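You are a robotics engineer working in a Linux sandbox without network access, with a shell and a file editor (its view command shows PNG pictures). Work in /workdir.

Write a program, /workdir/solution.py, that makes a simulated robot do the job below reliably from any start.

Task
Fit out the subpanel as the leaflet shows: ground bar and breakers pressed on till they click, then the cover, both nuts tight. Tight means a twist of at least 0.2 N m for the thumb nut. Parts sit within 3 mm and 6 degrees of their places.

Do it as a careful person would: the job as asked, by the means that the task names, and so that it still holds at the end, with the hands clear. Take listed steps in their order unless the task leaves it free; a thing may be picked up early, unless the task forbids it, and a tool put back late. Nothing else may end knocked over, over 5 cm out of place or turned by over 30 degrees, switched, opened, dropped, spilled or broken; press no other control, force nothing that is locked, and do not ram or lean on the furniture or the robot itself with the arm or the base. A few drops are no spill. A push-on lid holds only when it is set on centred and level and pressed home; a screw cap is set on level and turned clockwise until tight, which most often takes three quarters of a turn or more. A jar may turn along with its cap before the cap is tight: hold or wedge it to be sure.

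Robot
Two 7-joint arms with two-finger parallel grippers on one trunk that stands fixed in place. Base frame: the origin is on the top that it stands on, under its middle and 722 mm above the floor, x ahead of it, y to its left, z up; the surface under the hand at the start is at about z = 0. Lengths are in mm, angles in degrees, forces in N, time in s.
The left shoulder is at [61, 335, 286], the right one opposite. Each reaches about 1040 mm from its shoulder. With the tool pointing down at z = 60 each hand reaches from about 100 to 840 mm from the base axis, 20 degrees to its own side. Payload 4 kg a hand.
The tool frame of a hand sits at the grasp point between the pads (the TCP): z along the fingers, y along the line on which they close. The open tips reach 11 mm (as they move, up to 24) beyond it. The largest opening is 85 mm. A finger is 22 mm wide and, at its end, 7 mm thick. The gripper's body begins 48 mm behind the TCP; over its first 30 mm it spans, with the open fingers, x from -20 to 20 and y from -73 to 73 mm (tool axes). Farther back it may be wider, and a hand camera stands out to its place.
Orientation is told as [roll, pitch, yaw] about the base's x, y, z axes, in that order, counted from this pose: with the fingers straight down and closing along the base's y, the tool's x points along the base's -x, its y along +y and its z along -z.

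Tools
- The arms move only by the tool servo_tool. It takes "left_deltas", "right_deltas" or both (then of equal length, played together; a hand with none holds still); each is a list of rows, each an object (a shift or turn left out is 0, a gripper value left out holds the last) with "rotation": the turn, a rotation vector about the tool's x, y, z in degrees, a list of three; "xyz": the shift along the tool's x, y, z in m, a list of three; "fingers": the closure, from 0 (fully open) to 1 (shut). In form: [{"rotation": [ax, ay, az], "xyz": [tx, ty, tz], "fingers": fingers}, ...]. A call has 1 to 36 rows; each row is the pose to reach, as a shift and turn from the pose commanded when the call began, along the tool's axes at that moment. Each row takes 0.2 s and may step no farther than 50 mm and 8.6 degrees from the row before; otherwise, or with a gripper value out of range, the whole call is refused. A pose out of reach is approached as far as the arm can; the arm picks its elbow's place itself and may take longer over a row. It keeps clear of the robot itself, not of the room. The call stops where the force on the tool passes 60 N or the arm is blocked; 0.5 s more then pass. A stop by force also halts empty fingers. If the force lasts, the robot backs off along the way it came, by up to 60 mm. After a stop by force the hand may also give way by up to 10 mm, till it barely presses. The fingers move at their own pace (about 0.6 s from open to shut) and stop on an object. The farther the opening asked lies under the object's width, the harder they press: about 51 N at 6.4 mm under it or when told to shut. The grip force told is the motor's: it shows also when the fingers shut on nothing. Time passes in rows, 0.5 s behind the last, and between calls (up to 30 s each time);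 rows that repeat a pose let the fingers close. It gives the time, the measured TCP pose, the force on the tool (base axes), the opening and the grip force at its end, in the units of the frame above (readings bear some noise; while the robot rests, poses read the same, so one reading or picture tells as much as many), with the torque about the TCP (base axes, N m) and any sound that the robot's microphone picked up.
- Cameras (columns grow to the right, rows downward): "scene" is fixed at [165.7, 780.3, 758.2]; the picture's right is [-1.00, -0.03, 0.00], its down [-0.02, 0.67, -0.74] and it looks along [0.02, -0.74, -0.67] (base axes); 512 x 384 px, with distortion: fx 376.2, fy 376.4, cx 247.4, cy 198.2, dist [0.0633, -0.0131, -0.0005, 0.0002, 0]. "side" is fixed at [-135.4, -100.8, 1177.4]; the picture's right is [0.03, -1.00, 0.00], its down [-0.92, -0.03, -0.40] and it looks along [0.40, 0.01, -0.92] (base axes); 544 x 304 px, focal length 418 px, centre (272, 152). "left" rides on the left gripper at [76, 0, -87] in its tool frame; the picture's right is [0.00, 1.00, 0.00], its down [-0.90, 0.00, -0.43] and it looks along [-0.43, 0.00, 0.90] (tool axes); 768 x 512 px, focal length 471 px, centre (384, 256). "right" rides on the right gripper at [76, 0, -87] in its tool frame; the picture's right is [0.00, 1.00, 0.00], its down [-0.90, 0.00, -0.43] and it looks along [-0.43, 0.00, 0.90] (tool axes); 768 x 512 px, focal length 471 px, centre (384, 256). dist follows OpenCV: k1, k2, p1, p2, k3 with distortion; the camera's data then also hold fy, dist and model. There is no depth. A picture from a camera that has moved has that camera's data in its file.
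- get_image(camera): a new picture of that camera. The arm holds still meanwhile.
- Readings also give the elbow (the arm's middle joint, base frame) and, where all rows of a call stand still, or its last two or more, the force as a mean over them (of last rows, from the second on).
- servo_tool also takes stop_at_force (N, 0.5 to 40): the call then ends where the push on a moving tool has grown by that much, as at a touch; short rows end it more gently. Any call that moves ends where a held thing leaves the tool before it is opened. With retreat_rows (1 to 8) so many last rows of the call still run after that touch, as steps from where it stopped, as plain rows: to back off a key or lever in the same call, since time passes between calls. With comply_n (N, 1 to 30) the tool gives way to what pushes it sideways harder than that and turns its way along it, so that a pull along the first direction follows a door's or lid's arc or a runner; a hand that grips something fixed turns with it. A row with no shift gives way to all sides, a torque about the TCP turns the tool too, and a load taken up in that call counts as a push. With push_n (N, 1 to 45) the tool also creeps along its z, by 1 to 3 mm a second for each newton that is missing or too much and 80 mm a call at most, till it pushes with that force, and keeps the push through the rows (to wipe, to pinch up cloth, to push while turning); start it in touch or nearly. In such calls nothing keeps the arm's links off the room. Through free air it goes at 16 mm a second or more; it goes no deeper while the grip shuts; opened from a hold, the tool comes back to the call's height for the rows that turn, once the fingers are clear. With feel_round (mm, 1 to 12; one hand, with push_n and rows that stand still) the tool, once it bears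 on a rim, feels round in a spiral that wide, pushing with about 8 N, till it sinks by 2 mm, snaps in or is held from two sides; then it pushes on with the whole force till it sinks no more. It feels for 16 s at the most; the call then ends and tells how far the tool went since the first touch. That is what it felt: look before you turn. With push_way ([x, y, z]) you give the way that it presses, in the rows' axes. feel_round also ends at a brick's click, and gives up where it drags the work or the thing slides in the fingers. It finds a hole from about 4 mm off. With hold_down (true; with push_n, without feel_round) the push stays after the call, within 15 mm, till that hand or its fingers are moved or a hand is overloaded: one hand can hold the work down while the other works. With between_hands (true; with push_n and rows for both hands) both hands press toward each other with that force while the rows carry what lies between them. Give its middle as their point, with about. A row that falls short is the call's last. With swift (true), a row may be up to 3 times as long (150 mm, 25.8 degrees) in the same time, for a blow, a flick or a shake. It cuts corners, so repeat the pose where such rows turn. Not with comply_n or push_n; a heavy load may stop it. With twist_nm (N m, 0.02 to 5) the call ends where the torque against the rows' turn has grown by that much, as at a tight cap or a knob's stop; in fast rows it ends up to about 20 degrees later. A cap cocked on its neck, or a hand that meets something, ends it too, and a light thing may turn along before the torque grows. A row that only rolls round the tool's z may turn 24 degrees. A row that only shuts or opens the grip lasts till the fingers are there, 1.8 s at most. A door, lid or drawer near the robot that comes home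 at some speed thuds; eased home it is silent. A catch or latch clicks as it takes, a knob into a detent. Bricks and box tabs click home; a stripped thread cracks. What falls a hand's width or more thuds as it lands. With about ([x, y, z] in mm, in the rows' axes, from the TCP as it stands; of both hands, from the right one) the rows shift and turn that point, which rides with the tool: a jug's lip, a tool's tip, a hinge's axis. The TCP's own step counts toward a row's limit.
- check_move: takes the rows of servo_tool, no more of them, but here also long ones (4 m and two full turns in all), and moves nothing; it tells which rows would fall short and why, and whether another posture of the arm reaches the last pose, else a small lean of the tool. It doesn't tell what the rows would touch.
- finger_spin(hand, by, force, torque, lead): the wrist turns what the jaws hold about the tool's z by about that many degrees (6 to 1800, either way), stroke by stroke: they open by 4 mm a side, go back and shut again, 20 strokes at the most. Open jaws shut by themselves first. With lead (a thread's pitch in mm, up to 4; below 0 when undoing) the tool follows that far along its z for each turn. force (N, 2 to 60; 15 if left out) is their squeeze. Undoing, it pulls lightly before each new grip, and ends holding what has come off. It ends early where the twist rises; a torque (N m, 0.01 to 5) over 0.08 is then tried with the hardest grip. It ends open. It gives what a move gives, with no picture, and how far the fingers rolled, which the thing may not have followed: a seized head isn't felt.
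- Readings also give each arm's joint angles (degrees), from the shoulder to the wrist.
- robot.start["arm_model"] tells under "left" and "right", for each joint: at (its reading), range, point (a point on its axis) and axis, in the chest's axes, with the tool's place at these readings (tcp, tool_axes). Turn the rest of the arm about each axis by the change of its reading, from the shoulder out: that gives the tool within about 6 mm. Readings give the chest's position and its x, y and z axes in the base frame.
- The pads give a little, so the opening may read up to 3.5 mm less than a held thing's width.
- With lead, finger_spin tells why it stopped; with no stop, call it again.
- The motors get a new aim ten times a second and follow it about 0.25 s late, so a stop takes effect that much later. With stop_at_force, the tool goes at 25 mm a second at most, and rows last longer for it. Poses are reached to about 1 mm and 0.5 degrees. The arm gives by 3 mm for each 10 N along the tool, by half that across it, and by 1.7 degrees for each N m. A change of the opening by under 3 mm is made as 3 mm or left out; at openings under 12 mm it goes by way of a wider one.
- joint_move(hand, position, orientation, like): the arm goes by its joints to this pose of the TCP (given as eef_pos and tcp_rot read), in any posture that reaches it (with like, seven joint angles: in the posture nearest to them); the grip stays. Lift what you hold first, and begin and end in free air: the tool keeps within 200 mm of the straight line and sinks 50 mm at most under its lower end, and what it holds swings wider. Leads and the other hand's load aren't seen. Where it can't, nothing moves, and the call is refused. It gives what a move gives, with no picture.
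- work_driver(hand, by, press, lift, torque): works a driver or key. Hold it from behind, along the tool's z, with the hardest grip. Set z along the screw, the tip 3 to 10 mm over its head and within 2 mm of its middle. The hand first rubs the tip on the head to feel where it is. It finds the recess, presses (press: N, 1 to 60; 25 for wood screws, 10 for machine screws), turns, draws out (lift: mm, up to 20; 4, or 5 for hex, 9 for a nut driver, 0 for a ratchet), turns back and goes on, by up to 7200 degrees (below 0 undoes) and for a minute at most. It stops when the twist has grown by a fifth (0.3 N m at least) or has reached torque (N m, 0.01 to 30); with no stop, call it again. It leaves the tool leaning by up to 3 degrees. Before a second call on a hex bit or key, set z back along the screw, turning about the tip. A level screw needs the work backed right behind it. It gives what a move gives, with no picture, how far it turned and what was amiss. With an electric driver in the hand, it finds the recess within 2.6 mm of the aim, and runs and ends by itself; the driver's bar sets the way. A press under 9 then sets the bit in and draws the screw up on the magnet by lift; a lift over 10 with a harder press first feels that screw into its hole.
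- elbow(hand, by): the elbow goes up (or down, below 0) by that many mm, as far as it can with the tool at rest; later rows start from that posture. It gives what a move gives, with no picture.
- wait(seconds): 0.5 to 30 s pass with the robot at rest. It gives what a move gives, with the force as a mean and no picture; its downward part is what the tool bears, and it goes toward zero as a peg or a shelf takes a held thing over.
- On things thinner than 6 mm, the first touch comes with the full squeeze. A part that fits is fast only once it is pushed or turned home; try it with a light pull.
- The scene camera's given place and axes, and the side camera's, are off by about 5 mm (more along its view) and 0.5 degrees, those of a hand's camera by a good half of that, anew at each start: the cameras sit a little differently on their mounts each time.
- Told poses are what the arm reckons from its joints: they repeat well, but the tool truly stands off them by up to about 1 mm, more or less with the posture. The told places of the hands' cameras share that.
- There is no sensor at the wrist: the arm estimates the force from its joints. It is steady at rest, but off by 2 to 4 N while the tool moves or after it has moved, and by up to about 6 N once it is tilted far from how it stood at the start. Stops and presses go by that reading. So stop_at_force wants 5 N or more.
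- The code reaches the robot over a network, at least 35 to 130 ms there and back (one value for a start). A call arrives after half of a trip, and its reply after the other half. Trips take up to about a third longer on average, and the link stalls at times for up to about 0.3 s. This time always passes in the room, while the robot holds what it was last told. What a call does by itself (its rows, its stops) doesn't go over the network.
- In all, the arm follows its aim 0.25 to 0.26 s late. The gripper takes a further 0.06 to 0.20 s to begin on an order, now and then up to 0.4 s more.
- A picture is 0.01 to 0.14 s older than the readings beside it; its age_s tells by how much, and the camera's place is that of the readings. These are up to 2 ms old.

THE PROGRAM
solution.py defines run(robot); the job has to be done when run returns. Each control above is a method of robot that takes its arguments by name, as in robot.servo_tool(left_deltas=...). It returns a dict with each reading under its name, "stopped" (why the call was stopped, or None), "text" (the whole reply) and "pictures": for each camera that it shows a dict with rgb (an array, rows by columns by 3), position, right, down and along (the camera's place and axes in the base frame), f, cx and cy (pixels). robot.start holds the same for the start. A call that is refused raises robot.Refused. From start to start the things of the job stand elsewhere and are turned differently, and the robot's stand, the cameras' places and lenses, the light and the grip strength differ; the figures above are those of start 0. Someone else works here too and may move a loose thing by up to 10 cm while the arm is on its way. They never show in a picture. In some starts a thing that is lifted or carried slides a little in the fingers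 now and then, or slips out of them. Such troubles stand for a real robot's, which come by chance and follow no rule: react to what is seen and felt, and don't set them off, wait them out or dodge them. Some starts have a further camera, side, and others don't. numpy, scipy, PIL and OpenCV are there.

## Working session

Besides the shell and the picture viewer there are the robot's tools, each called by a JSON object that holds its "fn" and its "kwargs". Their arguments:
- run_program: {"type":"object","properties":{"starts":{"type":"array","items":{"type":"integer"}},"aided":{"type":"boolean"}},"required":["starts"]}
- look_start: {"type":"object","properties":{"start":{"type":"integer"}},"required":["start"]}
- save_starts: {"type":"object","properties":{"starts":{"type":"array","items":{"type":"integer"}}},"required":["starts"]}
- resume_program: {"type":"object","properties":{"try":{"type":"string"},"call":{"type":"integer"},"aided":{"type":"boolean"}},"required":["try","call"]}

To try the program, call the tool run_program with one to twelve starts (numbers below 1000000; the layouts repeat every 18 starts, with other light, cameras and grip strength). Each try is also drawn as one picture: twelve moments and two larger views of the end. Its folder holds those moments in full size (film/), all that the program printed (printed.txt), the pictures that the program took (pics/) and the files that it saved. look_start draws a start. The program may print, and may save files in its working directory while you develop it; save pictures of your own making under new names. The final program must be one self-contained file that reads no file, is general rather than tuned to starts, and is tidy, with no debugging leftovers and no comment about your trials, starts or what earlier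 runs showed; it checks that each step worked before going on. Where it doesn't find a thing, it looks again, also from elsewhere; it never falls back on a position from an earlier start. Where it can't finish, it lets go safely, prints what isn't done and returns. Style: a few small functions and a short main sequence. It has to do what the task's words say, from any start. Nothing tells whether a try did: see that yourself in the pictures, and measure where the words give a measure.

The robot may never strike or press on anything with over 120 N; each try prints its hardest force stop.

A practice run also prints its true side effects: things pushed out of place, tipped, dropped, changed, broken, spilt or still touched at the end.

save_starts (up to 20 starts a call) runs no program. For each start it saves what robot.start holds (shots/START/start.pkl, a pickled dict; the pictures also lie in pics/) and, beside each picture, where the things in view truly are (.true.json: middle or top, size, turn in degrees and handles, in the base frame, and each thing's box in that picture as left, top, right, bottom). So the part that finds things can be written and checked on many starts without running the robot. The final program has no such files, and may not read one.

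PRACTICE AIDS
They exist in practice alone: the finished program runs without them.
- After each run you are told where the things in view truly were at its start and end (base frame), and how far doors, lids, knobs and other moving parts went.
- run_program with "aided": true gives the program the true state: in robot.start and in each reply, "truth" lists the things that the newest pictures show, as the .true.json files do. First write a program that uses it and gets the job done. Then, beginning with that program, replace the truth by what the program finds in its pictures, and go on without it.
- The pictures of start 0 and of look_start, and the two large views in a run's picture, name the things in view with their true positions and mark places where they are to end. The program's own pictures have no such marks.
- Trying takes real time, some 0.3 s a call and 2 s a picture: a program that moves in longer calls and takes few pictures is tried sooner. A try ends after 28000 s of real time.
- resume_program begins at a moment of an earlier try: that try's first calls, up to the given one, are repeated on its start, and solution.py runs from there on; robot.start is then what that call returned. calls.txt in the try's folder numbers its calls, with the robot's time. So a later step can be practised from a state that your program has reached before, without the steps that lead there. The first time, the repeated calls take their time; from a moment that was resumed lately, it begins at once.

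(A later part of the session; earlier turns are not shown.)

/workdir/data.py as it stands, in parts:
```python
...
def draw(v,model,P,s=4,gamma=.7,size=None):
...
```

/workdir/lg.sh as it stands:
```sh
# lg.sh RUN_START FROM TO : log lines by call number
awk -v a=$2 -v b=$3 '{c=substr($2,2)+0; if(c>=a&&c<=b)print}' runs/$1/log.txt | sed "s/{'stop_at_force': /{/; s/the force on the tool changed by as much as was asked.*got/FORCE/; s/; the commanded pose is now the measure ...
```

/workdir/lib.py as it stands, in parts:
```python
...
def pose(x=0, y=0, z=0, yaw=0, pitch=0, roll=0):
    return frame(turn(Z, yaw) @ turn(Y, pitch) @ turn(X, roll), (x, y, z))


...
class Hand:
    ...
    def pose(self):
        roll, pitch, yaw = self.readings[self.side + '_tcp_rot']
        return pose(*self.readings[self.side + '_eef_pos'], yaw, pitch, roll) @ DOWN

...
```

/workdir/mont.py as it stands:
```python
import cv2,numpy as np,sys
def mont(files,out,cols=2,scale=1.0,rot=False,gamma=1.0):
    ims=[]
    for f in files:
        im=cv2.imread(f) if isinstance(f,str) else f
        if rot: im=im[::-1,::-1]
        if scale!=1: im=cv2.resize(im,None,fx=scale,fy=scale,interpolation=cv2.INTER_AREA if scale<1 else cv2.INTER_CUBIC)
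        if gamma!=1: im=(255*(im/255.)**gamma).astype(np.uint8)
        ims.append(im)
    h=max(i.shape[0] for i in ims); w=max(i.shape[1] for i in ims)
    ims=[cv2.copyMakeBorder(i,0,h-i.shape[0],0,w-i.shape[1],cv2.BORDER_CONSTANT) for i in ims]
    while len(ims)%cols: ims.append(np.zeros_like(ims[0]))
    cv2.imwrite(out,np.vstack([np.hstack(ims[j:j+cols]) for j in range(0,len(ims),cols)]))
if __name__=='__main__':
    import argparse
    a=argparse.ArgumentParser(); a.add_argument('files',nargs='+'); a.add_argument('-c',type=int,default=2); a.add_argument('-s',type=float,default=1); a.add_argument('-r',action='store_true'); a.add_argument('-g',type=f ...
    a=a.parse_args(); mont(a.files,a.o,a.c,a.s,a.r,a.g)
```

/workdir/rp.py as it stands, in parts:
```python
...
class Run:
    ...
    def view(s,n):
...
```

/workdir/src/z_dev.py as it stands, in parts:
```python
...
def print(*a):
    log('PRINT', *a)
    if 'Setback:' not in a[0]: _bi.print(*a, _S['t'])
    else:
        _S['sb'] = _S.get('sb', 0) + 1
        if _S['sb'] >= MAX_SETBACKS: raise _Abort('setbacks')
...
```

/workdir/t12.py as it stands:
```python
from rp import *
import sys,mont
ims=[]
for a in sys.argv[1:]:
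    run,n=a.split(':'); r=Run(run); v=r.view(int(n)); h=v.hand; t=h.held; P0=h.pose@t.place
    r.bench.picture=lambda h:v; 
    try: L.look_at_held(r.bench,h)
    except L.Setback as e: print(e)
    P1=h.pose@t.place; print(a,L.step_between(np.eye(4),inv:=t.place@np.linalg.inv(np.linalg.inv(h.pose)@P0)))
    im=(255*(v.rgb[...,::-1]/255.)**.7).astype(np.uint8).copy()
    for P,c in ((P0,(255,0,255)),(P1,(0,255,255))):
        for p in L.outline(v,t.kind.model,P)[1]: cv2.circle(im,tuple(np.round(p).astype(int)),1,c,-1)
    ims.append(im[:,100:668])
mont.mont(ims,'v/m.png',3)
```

```bash
cd /workdir && for s in 12 8 19; do grep -B1 "HELD [0-9]" runs/013_start$s/log.txt | grep -B1 "met 0.9\|met 0.8[6-9]" | grep pic | awk -v s=$s '{printf "013_start%s:%s ", s, $4}'; done; echo; grep -B1 "HELD thum" runs/013_start38/log.txt | grep pic | head -3; cat >> t12.py <<'E'
E
python -W ignore - <<'E'
from rp import *
import mont
ims=[]
for run,n in (('013_start12',67),('013_start12',63),('013_start38',27)):
    r=Run(run); v=r.view(n); h=v.hand; t=h.held; print(t and t.kind.name)
    if t: ims.append(draw(v,t.kind.model,h.pose@t.place,s=4,gamma=.6,size=620))
mont.mont(ims,'v/m.png',3)
E
```

```text
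013_start12:62 013_start12:65 013_start12:73 013_start12:80 013_start12:86 013_start8:34 013_start8:46 013_start8:52 013_start19:23 013_start19:29 013_start19:38 013_start19:47 013_start19:56 013_start19:62 013_start19:71 
   300 c131   pic 25 left
   305 c134   pic 26 left
   311 c139   pic 27 left
None
40 A breaker
thumb nut
```

```bash
cd /workdir && python -W ignore - <<'E'
from rp import *
import mont
ims=[]
for run,n in (('013_start12',65),('013_start12',62),('013_start38',25)):
    r=Run(run); v=r.view(n); h=v.hand; t=h.held; print(t and t.kind.name)
    ims.append(draw(v,t.kind.model,h.pose@t.place,s=4,gamma=.55,size=660))
mont.mont(ims,'v/m.png',3)
E
```

```text
20 A breaker
40 A breaker
thumb nut
```

View /workdir/v/m.png

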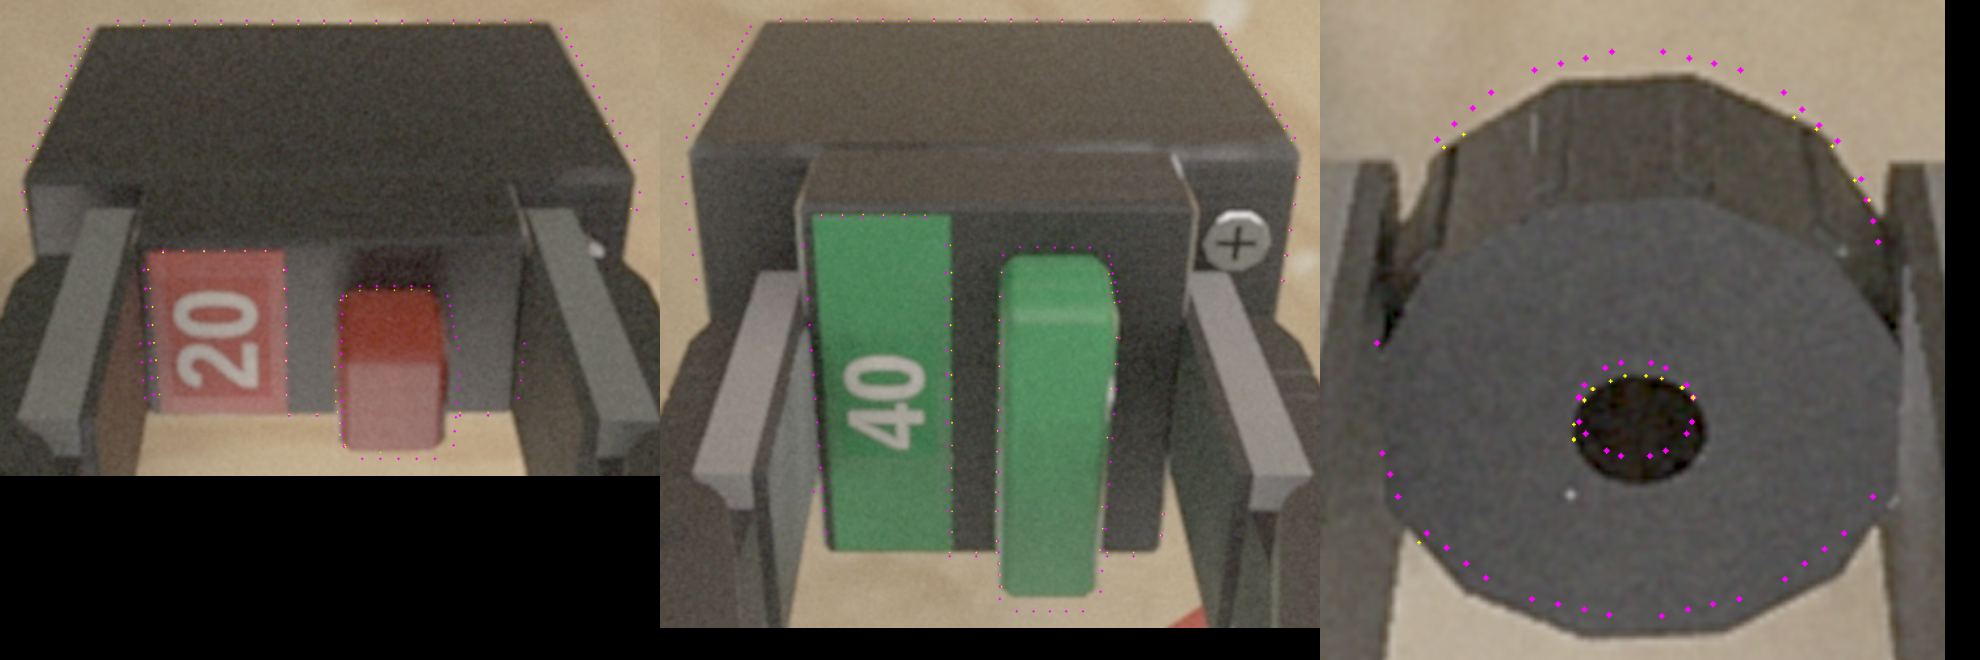

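```bash
cd /workdir && sh lg.sh 013_start41 88 280 150 | grep  "LOWER\|PLAN\|PRINT\|finge\|NEW\|GONE" | head -40; echo; sh lg.sh 013_start28 262 272 150;  sh lg.sh 013_start28 312 320 150; sh lg.sh 013_start8 254 262 150;
```

```text
 230 c100 LOWER cove gap 0.73 off [0.3 -0.1 0.8 -0.1 -0.0 0.1]
 233 c103 PLAN thumb nut right w26 lean 0/0 cost 68 [291.7 160.7 -0.0 0.0 0.0 -6.1] -> SEAT [300.5 -50.7 68.8 0.1 0.1 -90.0] cpu 0
 264 c121 LOWER thum gap 9.86 off [0.2 -0.0 9.9 -0.0 -0.0 0.0]
 272 c129 LOWER thum gap 13.21 off [0.9 0.2 13.2 0.2 0.1 0.1]
 278 c134 LOWER thum gap 8.43 off [-0.3 0.1 8.4 -0.1 0.1 -0.0]
 284 c139 LOWER thum gap 15.27 off [-0.3 -0.4 15.3 0.1 -0.2 -0.0]
 293 c148 LOWER thum gap 8.34 off [0.7 -1.2 8.3 -0.4 0.1 -0.1]
 299 c153 LOWER thum gap 8.32 off [0.7 1.6 8.3 0.4 0.1 -0.1]
 300 c154 PRINT Setback: the thumb nut does not go into its place.
 300 c154 PLAN thumb nut right w26 lean 15/15 cost 270 [188.8 339.1 -0.0 0.0 0.0 -4.0] -> [0.0 180.0 0.0 0.0 0.0 0.0] cpu 1
 334 c170 LOWER thum gap 0.5 off [-0.2 0.9 0.5 -0.1 0.0 0.2]
 339 c173 PLAN thumb nut right w26 lean 0/0 cost 125 [0.0 180.0 0.0 0.0 0.0 0.0] -> SEAT [300.5 -50.7 68.8 0.1 0.1 -90.0] cpu 0
 376 c193 LOWER thum gap 39.51 off [0.5 -0.0 39.5 0.0 0.0 0.0]
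 380 c197 LOWER thum gap 39.2 off [1.2 0.0 39.2 -0.1 -0.1 0.0]
 384 c201 LOWER thum gap 38.55 off [-0.8 -0.0 38.6 -0.0 0.1 -0.0]
 388 c205 LOWER thum gap 39.15 off [0.1 -0.1 39.2 -0.1 0.1 0.1]
 392 c209 LOWER thum gap 39.46 off [0.2 0.2 39.5 0.1 0.2 -0.2]
 396 c213 LOWER thum gap 34.06 off [0.8 -0.9 34.1 -0.0 0.1 -0.2]
 397 c214 PRINT Setback: the thumb nut does not go into its place.
 492 c254 seen NEW thum 0.59 [ 203. -886. 13.];
 544 c277 PRINT Setback: no thumb nut can be reached.
 544 c277 PRINT Setback: no thumb nut can be reached.
 544 c277 PRINT Setback: no thumb nut can be reached.
 544 c277 PRINT Setback: no thumb nut can be reached.
 544 c277 PRINT Setback: no thumb nut can be reached.
 544 c277 PRINT Setback: no thumb nut can be reached.

 562 c262 servo l [389.6 300.0 71.4 -0.2 0.1 45.0] F [0.4 -0.8 1.0] w 42.2 
 565 c263 servo l [389.5 299.6 177.0 -0.2 0.1 45.0] F [-0.1 0.6 -2.3] w 42.2 
 565 c264 pic 38 left
 565 c264 HELD 20 A met 0.9 moved [-2.1 0.7 2.9 -0.3 0.7 0.1]
 568 c265 joint l [366.2 308.6 277.9 3.2 -1.8 81.9] F [-0.1 2.4 -2.7] w 42.2 
 571 c266 joint l [309.2 320.3 382.2 2.1 -7.5 120.1] F [0.8 1.9 -2.5] w 42.2 
 573 c267 joint l [451.5 179.2 383.3 -5.2 4.6 138.3] F [0.2 0.3 -3.2] w 42.2 
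 576 c268 joint l [508.0 -43.6 372.8 0.5 18.7 156.2] F [1.8 -0.3 -1.9] w 42.2 
 578 c269 joint l [343.3 -194.4 204.0 -1.0 1.7 137.7] F [-0.2 -0.9 -3.7] w 0.0 stopped (left hand): the held thing left the tool ['heard: thud']
 578 c269 PRINT Setback: the left arm was stopped: stopped (left hand): the held thing left the tool.
 580 c270 joint l [428.8 111.7 465.9 3.1 10.4 169.8] F [2.3 -1.2 -3.5] w 0.0 
 582 c271 joint l [228.1 329.1 578.9 7.6 18.9 -157.7] F [2.0 -0.5 -2.8] w 0.0 
 585 c272 joint r [318.1 -261.0 436.6 0.9 19.9 -135.3] F [-1.0 -0.3 0.1] w 85.0 
 677 c312 servo r [305.1 240.6 126.7 0.1 -30.1 -0.1] F [0.8 -2.4 -1.7] w 85.0 
 682 c313 servo r [336.4 241.2 22.1 0.1 -30.1 -0.1] F [-0.5 -0.9 -1.1] w 85.0 {10} 
 684 c314 servo r [336.2 240.4 22.1 0.1 -30.1 -0.1] F [-0.9 -1.0 -0.4] w 72.2 
 687 c315 servo r [337.1 240.0 127.7 0.1 -30.1 -0.1] F [-1.3 -0.3 -2.5] w 72.2 
 687 c316 pic 47 right
 687 c316 HELD 20 A met 0.71 moved [-1.2 -0.2 1.6 -0.4 -0.3 0.6]
 689 c317 joint r [394.8 241.6 257.7 16.2 -33.1 -13.1] F [-0.4 -1.2 -2.6] w 72.2 
 691 c318 joint r [316.3 318.2 241.9 29.3 -2.6 -29.6] F [-0.3 -1.7 -0.8] w 0.0 stopped (right hand): the held thing left the tool ['heard: thud']
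 691 c318 PRINT Setback: the right arm was stopped: stopped (right hand): the held thing left the tool.
 693 c319 joint r [468.6 -76.7 477.8 25.1 0.5 -73.4] F [-1.0 -0.8 -0.9] w 0.0 
 696 c320 joint r [228.7 -328.3 578.3 19.0 7.0 -109.8] F [-0.7 -0.7 0.0] w 0.0 
 546 c254 servo l [376.0 67.6 125.1 -0.0 59.8 100.5] F [-0.3 -1.3 -3.3] w 72.0 
 546 c255 pic 37 left
 546 c255 HELD 20 A met 0.6 moved [0.0 -0.2 0.5 0.1 -1.0 -0.4]
 548 c256 joint l [466.8 74.2 188.5 -32.1 57.7 73.6] F [-0.3 -2.1 -4.7] w 72.0 
 551 c257 joint l [640.5 34.4 179.8 -49.1 5.4 51.8] F [0.7 -1.5 -2.3] w 72.0 
 554 c258 joint l [687.6 -68.9 275.8 -41.4 -29.1 40.4] F [0.5 -1.3 -2.2] w 72.0 
 558 c259 joint l [554.8 -189.1 363.4 -14.3 -37.6 8.0] F [1.9 -1.6 -1.6] w 19.2 stopped (left hand): the held thing left the tool ['heard: thud thud']
 558 c259 PRINT Setback: the left arm was stopped: stopped (left hand): the held thing left the tool.
 561 c260 joint l [583.2 -161.7 324.1 25.0 -53.5 -60.4] F [-0.7 -2.9 -1.3] w 0.0 
 564 c261 joint l [300.4 -22.0 145.9 0.4 -29.2 -90.5] F [0.7 -1.1 -1.2] w 0.0 
 565 c262 servo l [300.1 -22.0 146.0 0.3 -29.1 -90.5] F [0.3 -1.3 -1.0] w 0.0 
```

```bash
cd /workdir; ls; wc -l src/*; cat build.sh
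```

```text
build.sh
cal1.py
cal2.py
cal3.py
data.py
ed.py
eng.py
k0.tmp
kin0.py
lg.sh
lib.py
meas.py
mk.sh
mock.py
mock0.py
mont.py
par1.pkl
pics
rp.py
runs
shots
solution.py
src
src_v1
start0
sv
t1.py
t10.py
t11.py
t12.py
t2.py
t3.py
t4.py
t5.py
t6.py
t7.py
t8.py
t9.py
tri.py
truth.py
v
xall.py
xall2.py
xall3.py
xl3.py
xl4.py
xlib.py
xlib2.py
  155 src/a_geometry.py
   52 src/b_parts.py
  169 src/c_arm.py
  223 src/d_vision.py
  151 src/e_kinds.py
  111 src/f_hand.py
  201 src/g_bench.py
  116 src/h_plan.py
  217 src/i_job.py
   37 src/x_survey.py
    8 src/y_modes.py
   73 src/z_dev.py
 1513 total
cd /workdir; cat src/[a-i]_*.py > lib.py; if [ "$1" = final ]; then cp lib.py solution.py; else cat lib.py src/z_dev.py $@ > solution.py; fi
```

```bash
cd /workdir; cat src/a_geometry.py src/b_parts.py src/c_arm.py
```

```text
"""Fits out the subpanel: ground bar, breakers, cover and thumb nuts, in the leaflet's order.

The hand cameras find the parts by matching their shapes. A part that lies the wrong way up or
out of the fitting hand's reach is first set down anew. Lengths are in mm, angles in degrees.
"""
import re
from collections import Counter
from contextlib import suppress
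from copy import copy
from functools import cache
from itertools import islice, product

import cv2
import numpy as np
from scipy.optimize import least_squares
from scipy.spatial.transform import Rotation

X, Y, Z = np.eye(3)
inv = np.linalg.inv


class Setback(Exception):
    """A step did not work; the text says why."""


# ---------------------------------------------------------------- geometry

def norm(v):
    return np.linalg.norm(v, axis=-1)


def unit(v):
    return v / norm(v)[..., None]


def turn(axis, degrees):
    """Rotation matrices about a unit axis, for one angle or an array of them."""
    angle = np.radians(np.asarray(degrees, float))[..., None, None]
    x, y, z = axis
    cross = np.array([[0, -z, y], [z, 0, -x], [-y, x, 0]], float)
    return np.eye(3) + np.sin(angle) * cross + (1 - np.cos(angle)) * (cross @ cross)


def frame(rotation, position=(0, 0, 0)):
    matrix = np.eye(4)
    matrix[:3, :3], matrix[:3, 3] = rotation, position
    return matrix


def pose(x=0, y=0, z=0, yaw=0, pitch=0, roll=0):
    return frame(turn(Z, yaw) @ turn(Y, pitch) @ turn(X, roll), (x, y, z))


def squared(axes):
    """The rotation matrix nearest to these columns."""
    u, _, vt = np.linalg.svd(np.array(axes, float))
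    return u @ vt


def screw(step):
    """The frame of a shift and a rotation vector, given as six numbers."""
    return frame(Rotation.from_rotvec(step[3:], degrees=True).as_matrix(), step[:3])


def step_between(start, end):
    """The shift and rotation vector that lead from one frame to another, in the first's axes."""
    move = inv(start) @ end
    return np.r_[move[:3, 3], Rotation.from_matrix(move[:3, :3]).as_rotvec(degrees=True)]


def at(place, points):
    return np.asarray(points, float) @ place[:3, :3].T + place[:3, 3]


def prism(polygon, heights, colour, place=np.eye(4)):
    """A convex solid: its lower and upper ring of corners, and its colour."""
    rings = [[(x, y, z) for x, y in polygon] for z in heights]
    return at(place, rings), colour


def block(x, y, z, colour='grey', place=np.eye(4)):
    """A cuboid; each extent is a pair of limits or a half width."""
    (x0, x1), (y0, y1), z = (sorted(e) if np.ndim(e) else (-e, e) for e in (x, y, z))
    return prism([(x0, y0), (x1, y0), (x1, y1), (x0, y1)], z, colour, place)


def peg(x, y, radius, z, colour='grey', place=np.eye(4), sides=8):
    angles = np.arange(sides) * 2 * np.pi / sides
    return prism(np.c_[x + radius * np.cos(angles), y + radius * np.sin(angles)], z, colour, place)


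def rod(start, end, radius):
    along = unit(np.subtract(end, start, dtype=float))
    across = unit(np.cross(along, np.eye(3)[np.abs(along).argmin()]))
    place = frame(np.c_[across, np.cross(along, across), along], start)
    return peg(0, 0, radius, (0, norm(np.subtract(end, start))), place=place)


def placed(solids, place):
    return [(at(place, rings), colour) for rings, colour in solids]


class Body:
    """A union of convex solids that tells distances and where rays meet it."""

    def __init__(self, solids):
        self.solids = solids
        normals, offsets = [], []
        for (low, high), _ in solids:
            up = unit(high[0] - low[0])
            faces = np.vstack([unit(np.cross(np.roll(low, -1, 0) - low, up)), up, -up])
            normals.append(faces)
            offsets.append((faces * np.vstack([low, high[0], low[0]])).sum(1))
        self.first = np.cumsum([0] + [len(faces) for faces in normals[:-1]])
        self.normals, self.offsets = np.vstack(normals), np.concatenate(offsets)

    def distance(self, points):
        """A lower bound of each point's distance; below zero inside."""
        outside = self.normals @ points.reshape(-1, 3).T - self.offsets[:, None]
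        nearest = np.min([part.max(0) for part in np.split(outside, self.first[1:])], 0)
        return nearest.reshape(points.shape[:-1])

    def cast(self, origin, rays):
        """For each ray the depth at which it meets the body (or inf), and the solid it meets."""
        slope = rays @ self.normals.T + 1e-9
        depth = (self.offsets - self.normals @ origin) / slope
        enter = np.maximum.reduceat(np.where(slope < 0, depth, -np.inf), self.first, 1)
        leave = np.minimum.reduceat(np.where(slope > 0, depth, np.inf), self.first, 1)
        enter = np.where((enter < leave) & (enter > 0), enter, np.inf)
        return enter.min(1), enter.argmin(1)


def edge_points(solids, spacing):
    """Points spread along the solids' edges, and the edges' directions there."""
    points, directions = [], []
    for (low, high), _ in solids:
        starts = np.vstack([low, high, low])
        ends = np.vstack([np.roll(low, -1, 0), np.roll(high, -1, 0), high])
        for start, end in zip(starts, ends):
            length = norm(end - start)
            count = int(np.ceil(length / spacing(length))) if length > 1.2 else 0
            points += [start + (end - start) * (i + 1) / (count + 1) for i in range(count)]
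            directions += [(end - start) / length] * count
    return np.array(points), np.array(directions)


def skin_points(solids, spacing):
    """Points on the faces of cuboids, their corners included."""
    points = []
    for (low, high), _ in solids:
        edges = np.array([low[1], low[3], high[0]]) - low[0]
        grid = np.array(list(product(*(np.linspace(0, 1, int(n / spacing) + 2) for n in norm(edges)))))
        points.append(low[0] + grid[(grid % 1 == 0).any(1)] @ edges)
    return np.vstack(points)


# ---------------------------------------------------------------- the things of the job

PITCH = 25.4
SLOT_COLOURS = {0: 'green', 2: 'red', 3: 'red', 5: 'red', 4: 'blue', 6: 'blue', 7: 'blue'}
STUD_X = 129.2


def breaker(colour):
    half, toggle = (24.7, 19.9) if colour == 'green' else (12, 6.3)
    return [block(half, 36, (0, 48), 'dark'), block(half - .6, 21, (48, 62), 'dark'),
            block(toggle, (-12, -1), (62, 74), colour),
            block(half - 1.2, (5, 20), (62, 62.05), colour)]


def slot_span(slot):
    return (slot - 4) * PITCH, (slot - (2 if SLOT_COLOURS[slot] == 'green' else 3)) * PITCH


def cover():
    plate = [block(145, y, (0, 2)) for y in ((-3.5, 85), (-85, -48.5))]
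    plate += [block((side * 102.3, side * 145), 85, (0, 2)) for side in (-1, 1)]
    squares = [block(np.add(slot_span(slot), (.65, -.65)), (27.7, 45.4), (2, 2.06), colour)
               for slot, colour in SLOT_COLOURS.items()]
    holes = [peg(side * STUD_X, 0, 4, (2, 2.03), 'hole') for side in (-1, 1)]
    return plate + squares + holes + [block(102, (25.6, 78), (2, 2.03), 'paper'),
                                      block(29.5, (6.5, 18.5), (2, 24), 'dark')]


def box():
    solids = [block(142.5, 82.5, (0, 2.5)), block(107.4, (-68.7, 16.2), (2.5, 12), 'black')]
    solids += [block(108, y, (12, 23.8), 'black') for y in ((-68.8, -64), (11.8, 16.6))]
    for side, (z, colour) in product((-1, 1), (((0, 65.6), 'grey'), ((65.6, 65.7), 'rim'))):
        solids += [block(145, (side * 82.5, side * 85), z, colour),
                   block((side * 142.5, side * 145), 85, z, colour)]
    for side in (-1, 1):
        solids += [block((side * 119.7, side * 142.5), 14, (62.9, 65.9), 'rim'),
                   peg(side * STUD_X, 0, 3, (66, 82), 'rim')]
    return solids


def bar():
    return [block(60, 8, (0, 12), 'green'), block(59.7, 6, (12, 31.5), 'steel')]


def nut():
    return [peg(0, 0, 13.3, (4, 17), 'dark', sides=12), peg(0, 0, 7, (0, 4), 'dark'),
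            peg(0, 0, 3.1, (17, 17.03), 'hole')]


LEAFLET_BOARD = pose(y=-96, z=6, roll=60)
LEAFLET = [block(225, (-12, 305), (-110, 6), 'paper', LEAFLET_BOARD)]

# ---------------------------------------------------------------- the robot's body

FULL_OPEN = 85
DOWN = pose(pitch=180)                      # the tool at roll, pitch and yaw 0
CAMERA = frame(np.c_[Y, (-.9027, 0, -.4303), (-.4303, 0, .9027)], (76, 0, -87))
REST_POSTURE = np.array([0, -25, 0, 75, 0, 110, 0.])
MAST = [peg(0, 0, 54, (0, 80)), block((-108, 78), 34, (70, 128)),
        rod((0, 0, 100), (-260, 0, 1200), 26)]
PALM = [block(20, 73, (-93, -48)), block(38, 38, (-170, -78)), block((-56, -32), 16, (-122, -80)),
        block((62, 102), 15, (-116, -81)), block((30, 84), 46, (-162, -116))]


def tip_reach(width):
    """How far the fingertips reach beyond the TCP at this opening."""
    return np.sqrt(57.5 ** 2 - (width / 2 - 5.7) ** 2) - 33


def fingers(width):
    tip = tip_reach(width)
    pieces = [(11, 7, 38, 0), (11, 14, 38, 8), (14, 24, 44, 36), (16, 32, tip + 50, 43)]
    return [block(half, (side * width / 2, side * (width / 2 + thick)), (tip - back, tip - front))
            for half, thick, back, front in pieces for side in (-1, 1)]


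def zyz_angles(rotation, flip):
    first = np.arctan2(rotation[:, 1, 2] * flip, rotation[:, 0, 2] * flip)
    second = np.arccos(np.clip(rotation[:, 2, 2], -1, 1)) * flip
    third = np.arctan2(rotation[:, 2, 1] * flip, -rotation[:, 2, 0] * flip)
    return np.degrees(np.c_[first, second, third])


class Arm:
    """Kinematics of one arm, from the model that the robot tells."""

    def __init__(self, model, chest):
        points = np.array(model['point'] + [model['tcp']], float) + chest
        axes = unit(np.array(model['axis'], float))
        tool = squared(np.transpose(model['tool_axes']))
        for j, reading in enumerate(model['at']):
            undo = turn(axes[j], -reading)
            points[j + 1:] = (points[j + 1:] - points[j]) @ undo.T + points[j]
            axes[j + 1:] = axes[j + 1:] @ undo.T
            tool = undo @ tool
        self.points, self.axes, self.tool = points, axes, tool
        self.low, self.high = np.transpose(model['range'])
        self.shoulder = np.r_[points[0, :2], points[1, 2]]
        self.foot = rod(self.shoulder * [1, 1, 0], self.shoulder, 56)
        self.upper, self.fore, self.hand = np.diff(points[[1, 3, 5, 7], 2])

    def forward(self, angles):
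        """Joint points with the TCP last, tool rotations and joint axes, for rows of angles."""
        rotation = np.tile(np.eye(3), (len(angles), 1, 1))
        points, axes = [np.tile(self.points[0], (len(angles), 1))], []
        for j in range(7):
            axes.append(rotation @ self.axes[j])
            rotation = rotation @ turn(self.axes[j], angles[:, j])
            points.append(points[-1] + rotation @ (self.points[j + 1] - self.points[j]))
        return np.stack(points, 1), rotation @ self.tool, np.stack(axes, 1)

    def tool_pose(self, angles):
        points, rotation, _ = self.forward(angles[None])
        return frame(rotation[0], points[0, 7])

    def follow(self, angles, target):
        """Moves rows of angles to the target by small steps; also tells which get there well."""
        for _ in range(5):
            points, rotation, axes = self.forward(angles)
            twist = target[:3, :3] @ rotation.swapaxes(1, 2)
            twist = (twist - twist.swapaxes(1, 2))[:, [2, 0, 1], [1, 2, 0]] / 2
            error = np.c_[target[:3, 3] - points[:, 7], 300 * twist]
            rates = np.concatenate([np.cross(axes, points[:, 7:] - points[:, :7]), 300 * axes], 2)
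            gain = np.linalg.solve(rates.swapaxes(1, 2) @ rates + 100 * np.eye(6), error[..., None])
            angles = angles + np.degrees(rates @ gain)[..., 0]
        return angles, (norm(error) < 1) & (self.leeway(angles) > 0)

    def leeway(self, angles):
        """Degrees left before a joint nears its end or the elbow or the wrist is stretched."""
        ends = np.minimum(angles - self.low, self.high - angles) - [8, 5, 8, 2, 8, 4, 8]
        return np.min([ends.min(1), angles[:, 3] - 20, np.abs(angles[:, 5]) - 12], 0)

    def postures(self, target):
        """Joint angles that reach the target, with the elbow swung out by various amounts."""
        line = target[:3, 3] - self.hand * target[:3, 2] - self.shoulder
        span, line = norm(line), unit(line)
        bend = (span ** 2 - self.upper ** 2 - self.fore ** 2) / (2 * self.upper * self.fore)
        if not -.83 < bend < .95:
            return np.zeros((0, 7))
        bend = np.degrees(np.arccos(bend))
        ahead = (span ** 2 + self.upper ** 2 - self.fore ** 2) / (2 * span)
        up = turn(line, [.1, 20, -20, 45, -45]) @ unit(Z - line * line[2])
        z = unit(ahead * line + np.sqrt(self.upper ** 2 - ahead ** 2) * up)
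        y = unit(np.cross(up, line))
        shoulder = np.stack([np.cross(y, z), y, z], 2)
        wrist = (shoulder @ turn(Y, bend)).swapaxes(1, 2) @ target[:3, :3] @ self.tool.T
        angles = np.vstack([np.c_[zyz_angles(shoulder, f), [bend] * len(up), zyz_angles(wrist, g)]
                            for f, g in product((1, -1), repeat=2)])
        angles *= np.sign(self.axes[:, 1] + self.axes[:, 2])
        angles, good = self.follow(angles[(np.abs(angles[:, [0, 2, 4]]) < [150, 110, 150]).all(1)], target)
        return angles[good]

    def links(self, angles):
        """The arm as solids, without its hand."""
        points = self.forward(angles[None])[0][0]
        foot, elbow, wrist, tcp = self.shoulder * [1, 1, 0], points[3], points[5], points[7]
        joints = [(foot, self.shoulder), (self.shoulder, elbow), (elbow, wrist)]
        return [rod(a, b + 50 * unit(b - a), 62) for a, b in joints] + [
            rod(wrist + 50 * unit(wrist - tcp), (wrist + tcp) / 2, 54)]


class Space:
    """Tells how freely an arm moves among obstacles, with its fingers and what they hold."""

    def __init__(self, arm, obstacles, width, load=()):
        self.arm, self.obstacles = arm, Body(obstacles + [arm.foot])
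        self.others = Body(obstacles)
        near, far = skin_points(fingers(width), 14), skin_points(PALM + list(load), 28)
        self.skin = np.vstack([near, far])
        self.padding = np.r_[[2.] * len(near), [8.] * len(far)]

    def hand_room(self, tools):
        """The hand's clearance at each of these tool poses."""
        skins = np.array([at(tool, self.skin) for tool in tools])
        return np.minimum(self.obstacles.distance(skins) - self.padding, skins[..., 2] - self.padding).min(1)

    def arm_room(self, angles):
        """The links' clearance, from the obstacles and from the hand, at each row of angles."""
        points, rotation, _ = self.arm.forward(angles)
        shoulder, elbow, wrist, tcp = (points[:, [j]] for j in (1, 3, 5, 7))
        share = np.linspace(0, 1, 9)[:, None]
        upper = shoulder + share[2:] * (elbow - shoulder)
        lower = np.concatenate([elbow + share * (wrist - elbow), wrist + share[:4] * (tcp - wrist)], 1)
        skin = tcp + self.skin[::7] @ rotation.swapaxes(1, 2)
        return np.min([self.others.distance(upper).min(1) - 65,
                       np.minimum(self.obstacles.distance(lower), lower[..., 2]).min(1) - 55,
                       norm(skin[:, None] - upper[:, :, None]).min((1, 2)) - 75], 0)

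    def room(self, angles):
        points, rotations, _ = self.arm.forward(angles)
        tools = [frame(rotation, tcp) for rotation, tcp in zip(rotations, points[:, 7])]
        return np.minimum(self.hand_room(tools), self.arm_room(angles))

    def passable(self, start, end):
        """Whether the joints can run straight from posture to posture, with less room only near the ends."""
        angles = np.linspace(start, end, int(np.abs(end - start).max() / 2.5) + 3)
        first, last = (room - 1 + np.abs(angles - stop).max(1)
                       for room, stop in zip(self.room(angles[[0, -1]]), (start, end)))
        needed = np.minimum(np.minimum(first, last), 25)
        return all((self.room(angles[rows]) >= needed[rows]).all()
                   for rows in (slice(len(angles) // 2 % 7, None, 7), slice(None)))

    def route(self, start, end):
        """Stops that lead clear of everything from one posture to another, or None."""
        if self.passable(start, end):
            return [start, end]
        dice = np.random.default_rng(0)
        trees = [[start]], [[end]]
        for attempt in range(400):
            grown, other, spread = trees[attempt % 2], trees[1 - attempt % 2], min(attempt / 80, 1)
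            path = grown[dice.integers(len(grown)) * (dice.random() < .7 * spread)]
            joints = np.where(dice.random(7) < spread, dice.random(7) < .5, [0, 1, 1, 1, 0, 0, 0])
            stop = path[-1] + (REST_POSTURE - path[-1]) * joints * dice.uniform(.1, .25 + .75 * spread)
            stop = (stop + dice.normal(0, 15 * spread, 7)).clip(self.arm.low + 8, self.arm.high - 8)
            if self.room(stop[None])[0] > 25 and self.passable(path[-1], stop):
                grown.append(path + [stop])
                for rest in sorted(other, key=lambda rest: np.abs(rest[-1] - stop).max())[:2]:
                    if self.passable(stop, rest[-1]):
                        return (grown[-1] + rest[::-1])[::-1 if attempt % 2 else 1]
        return None
```

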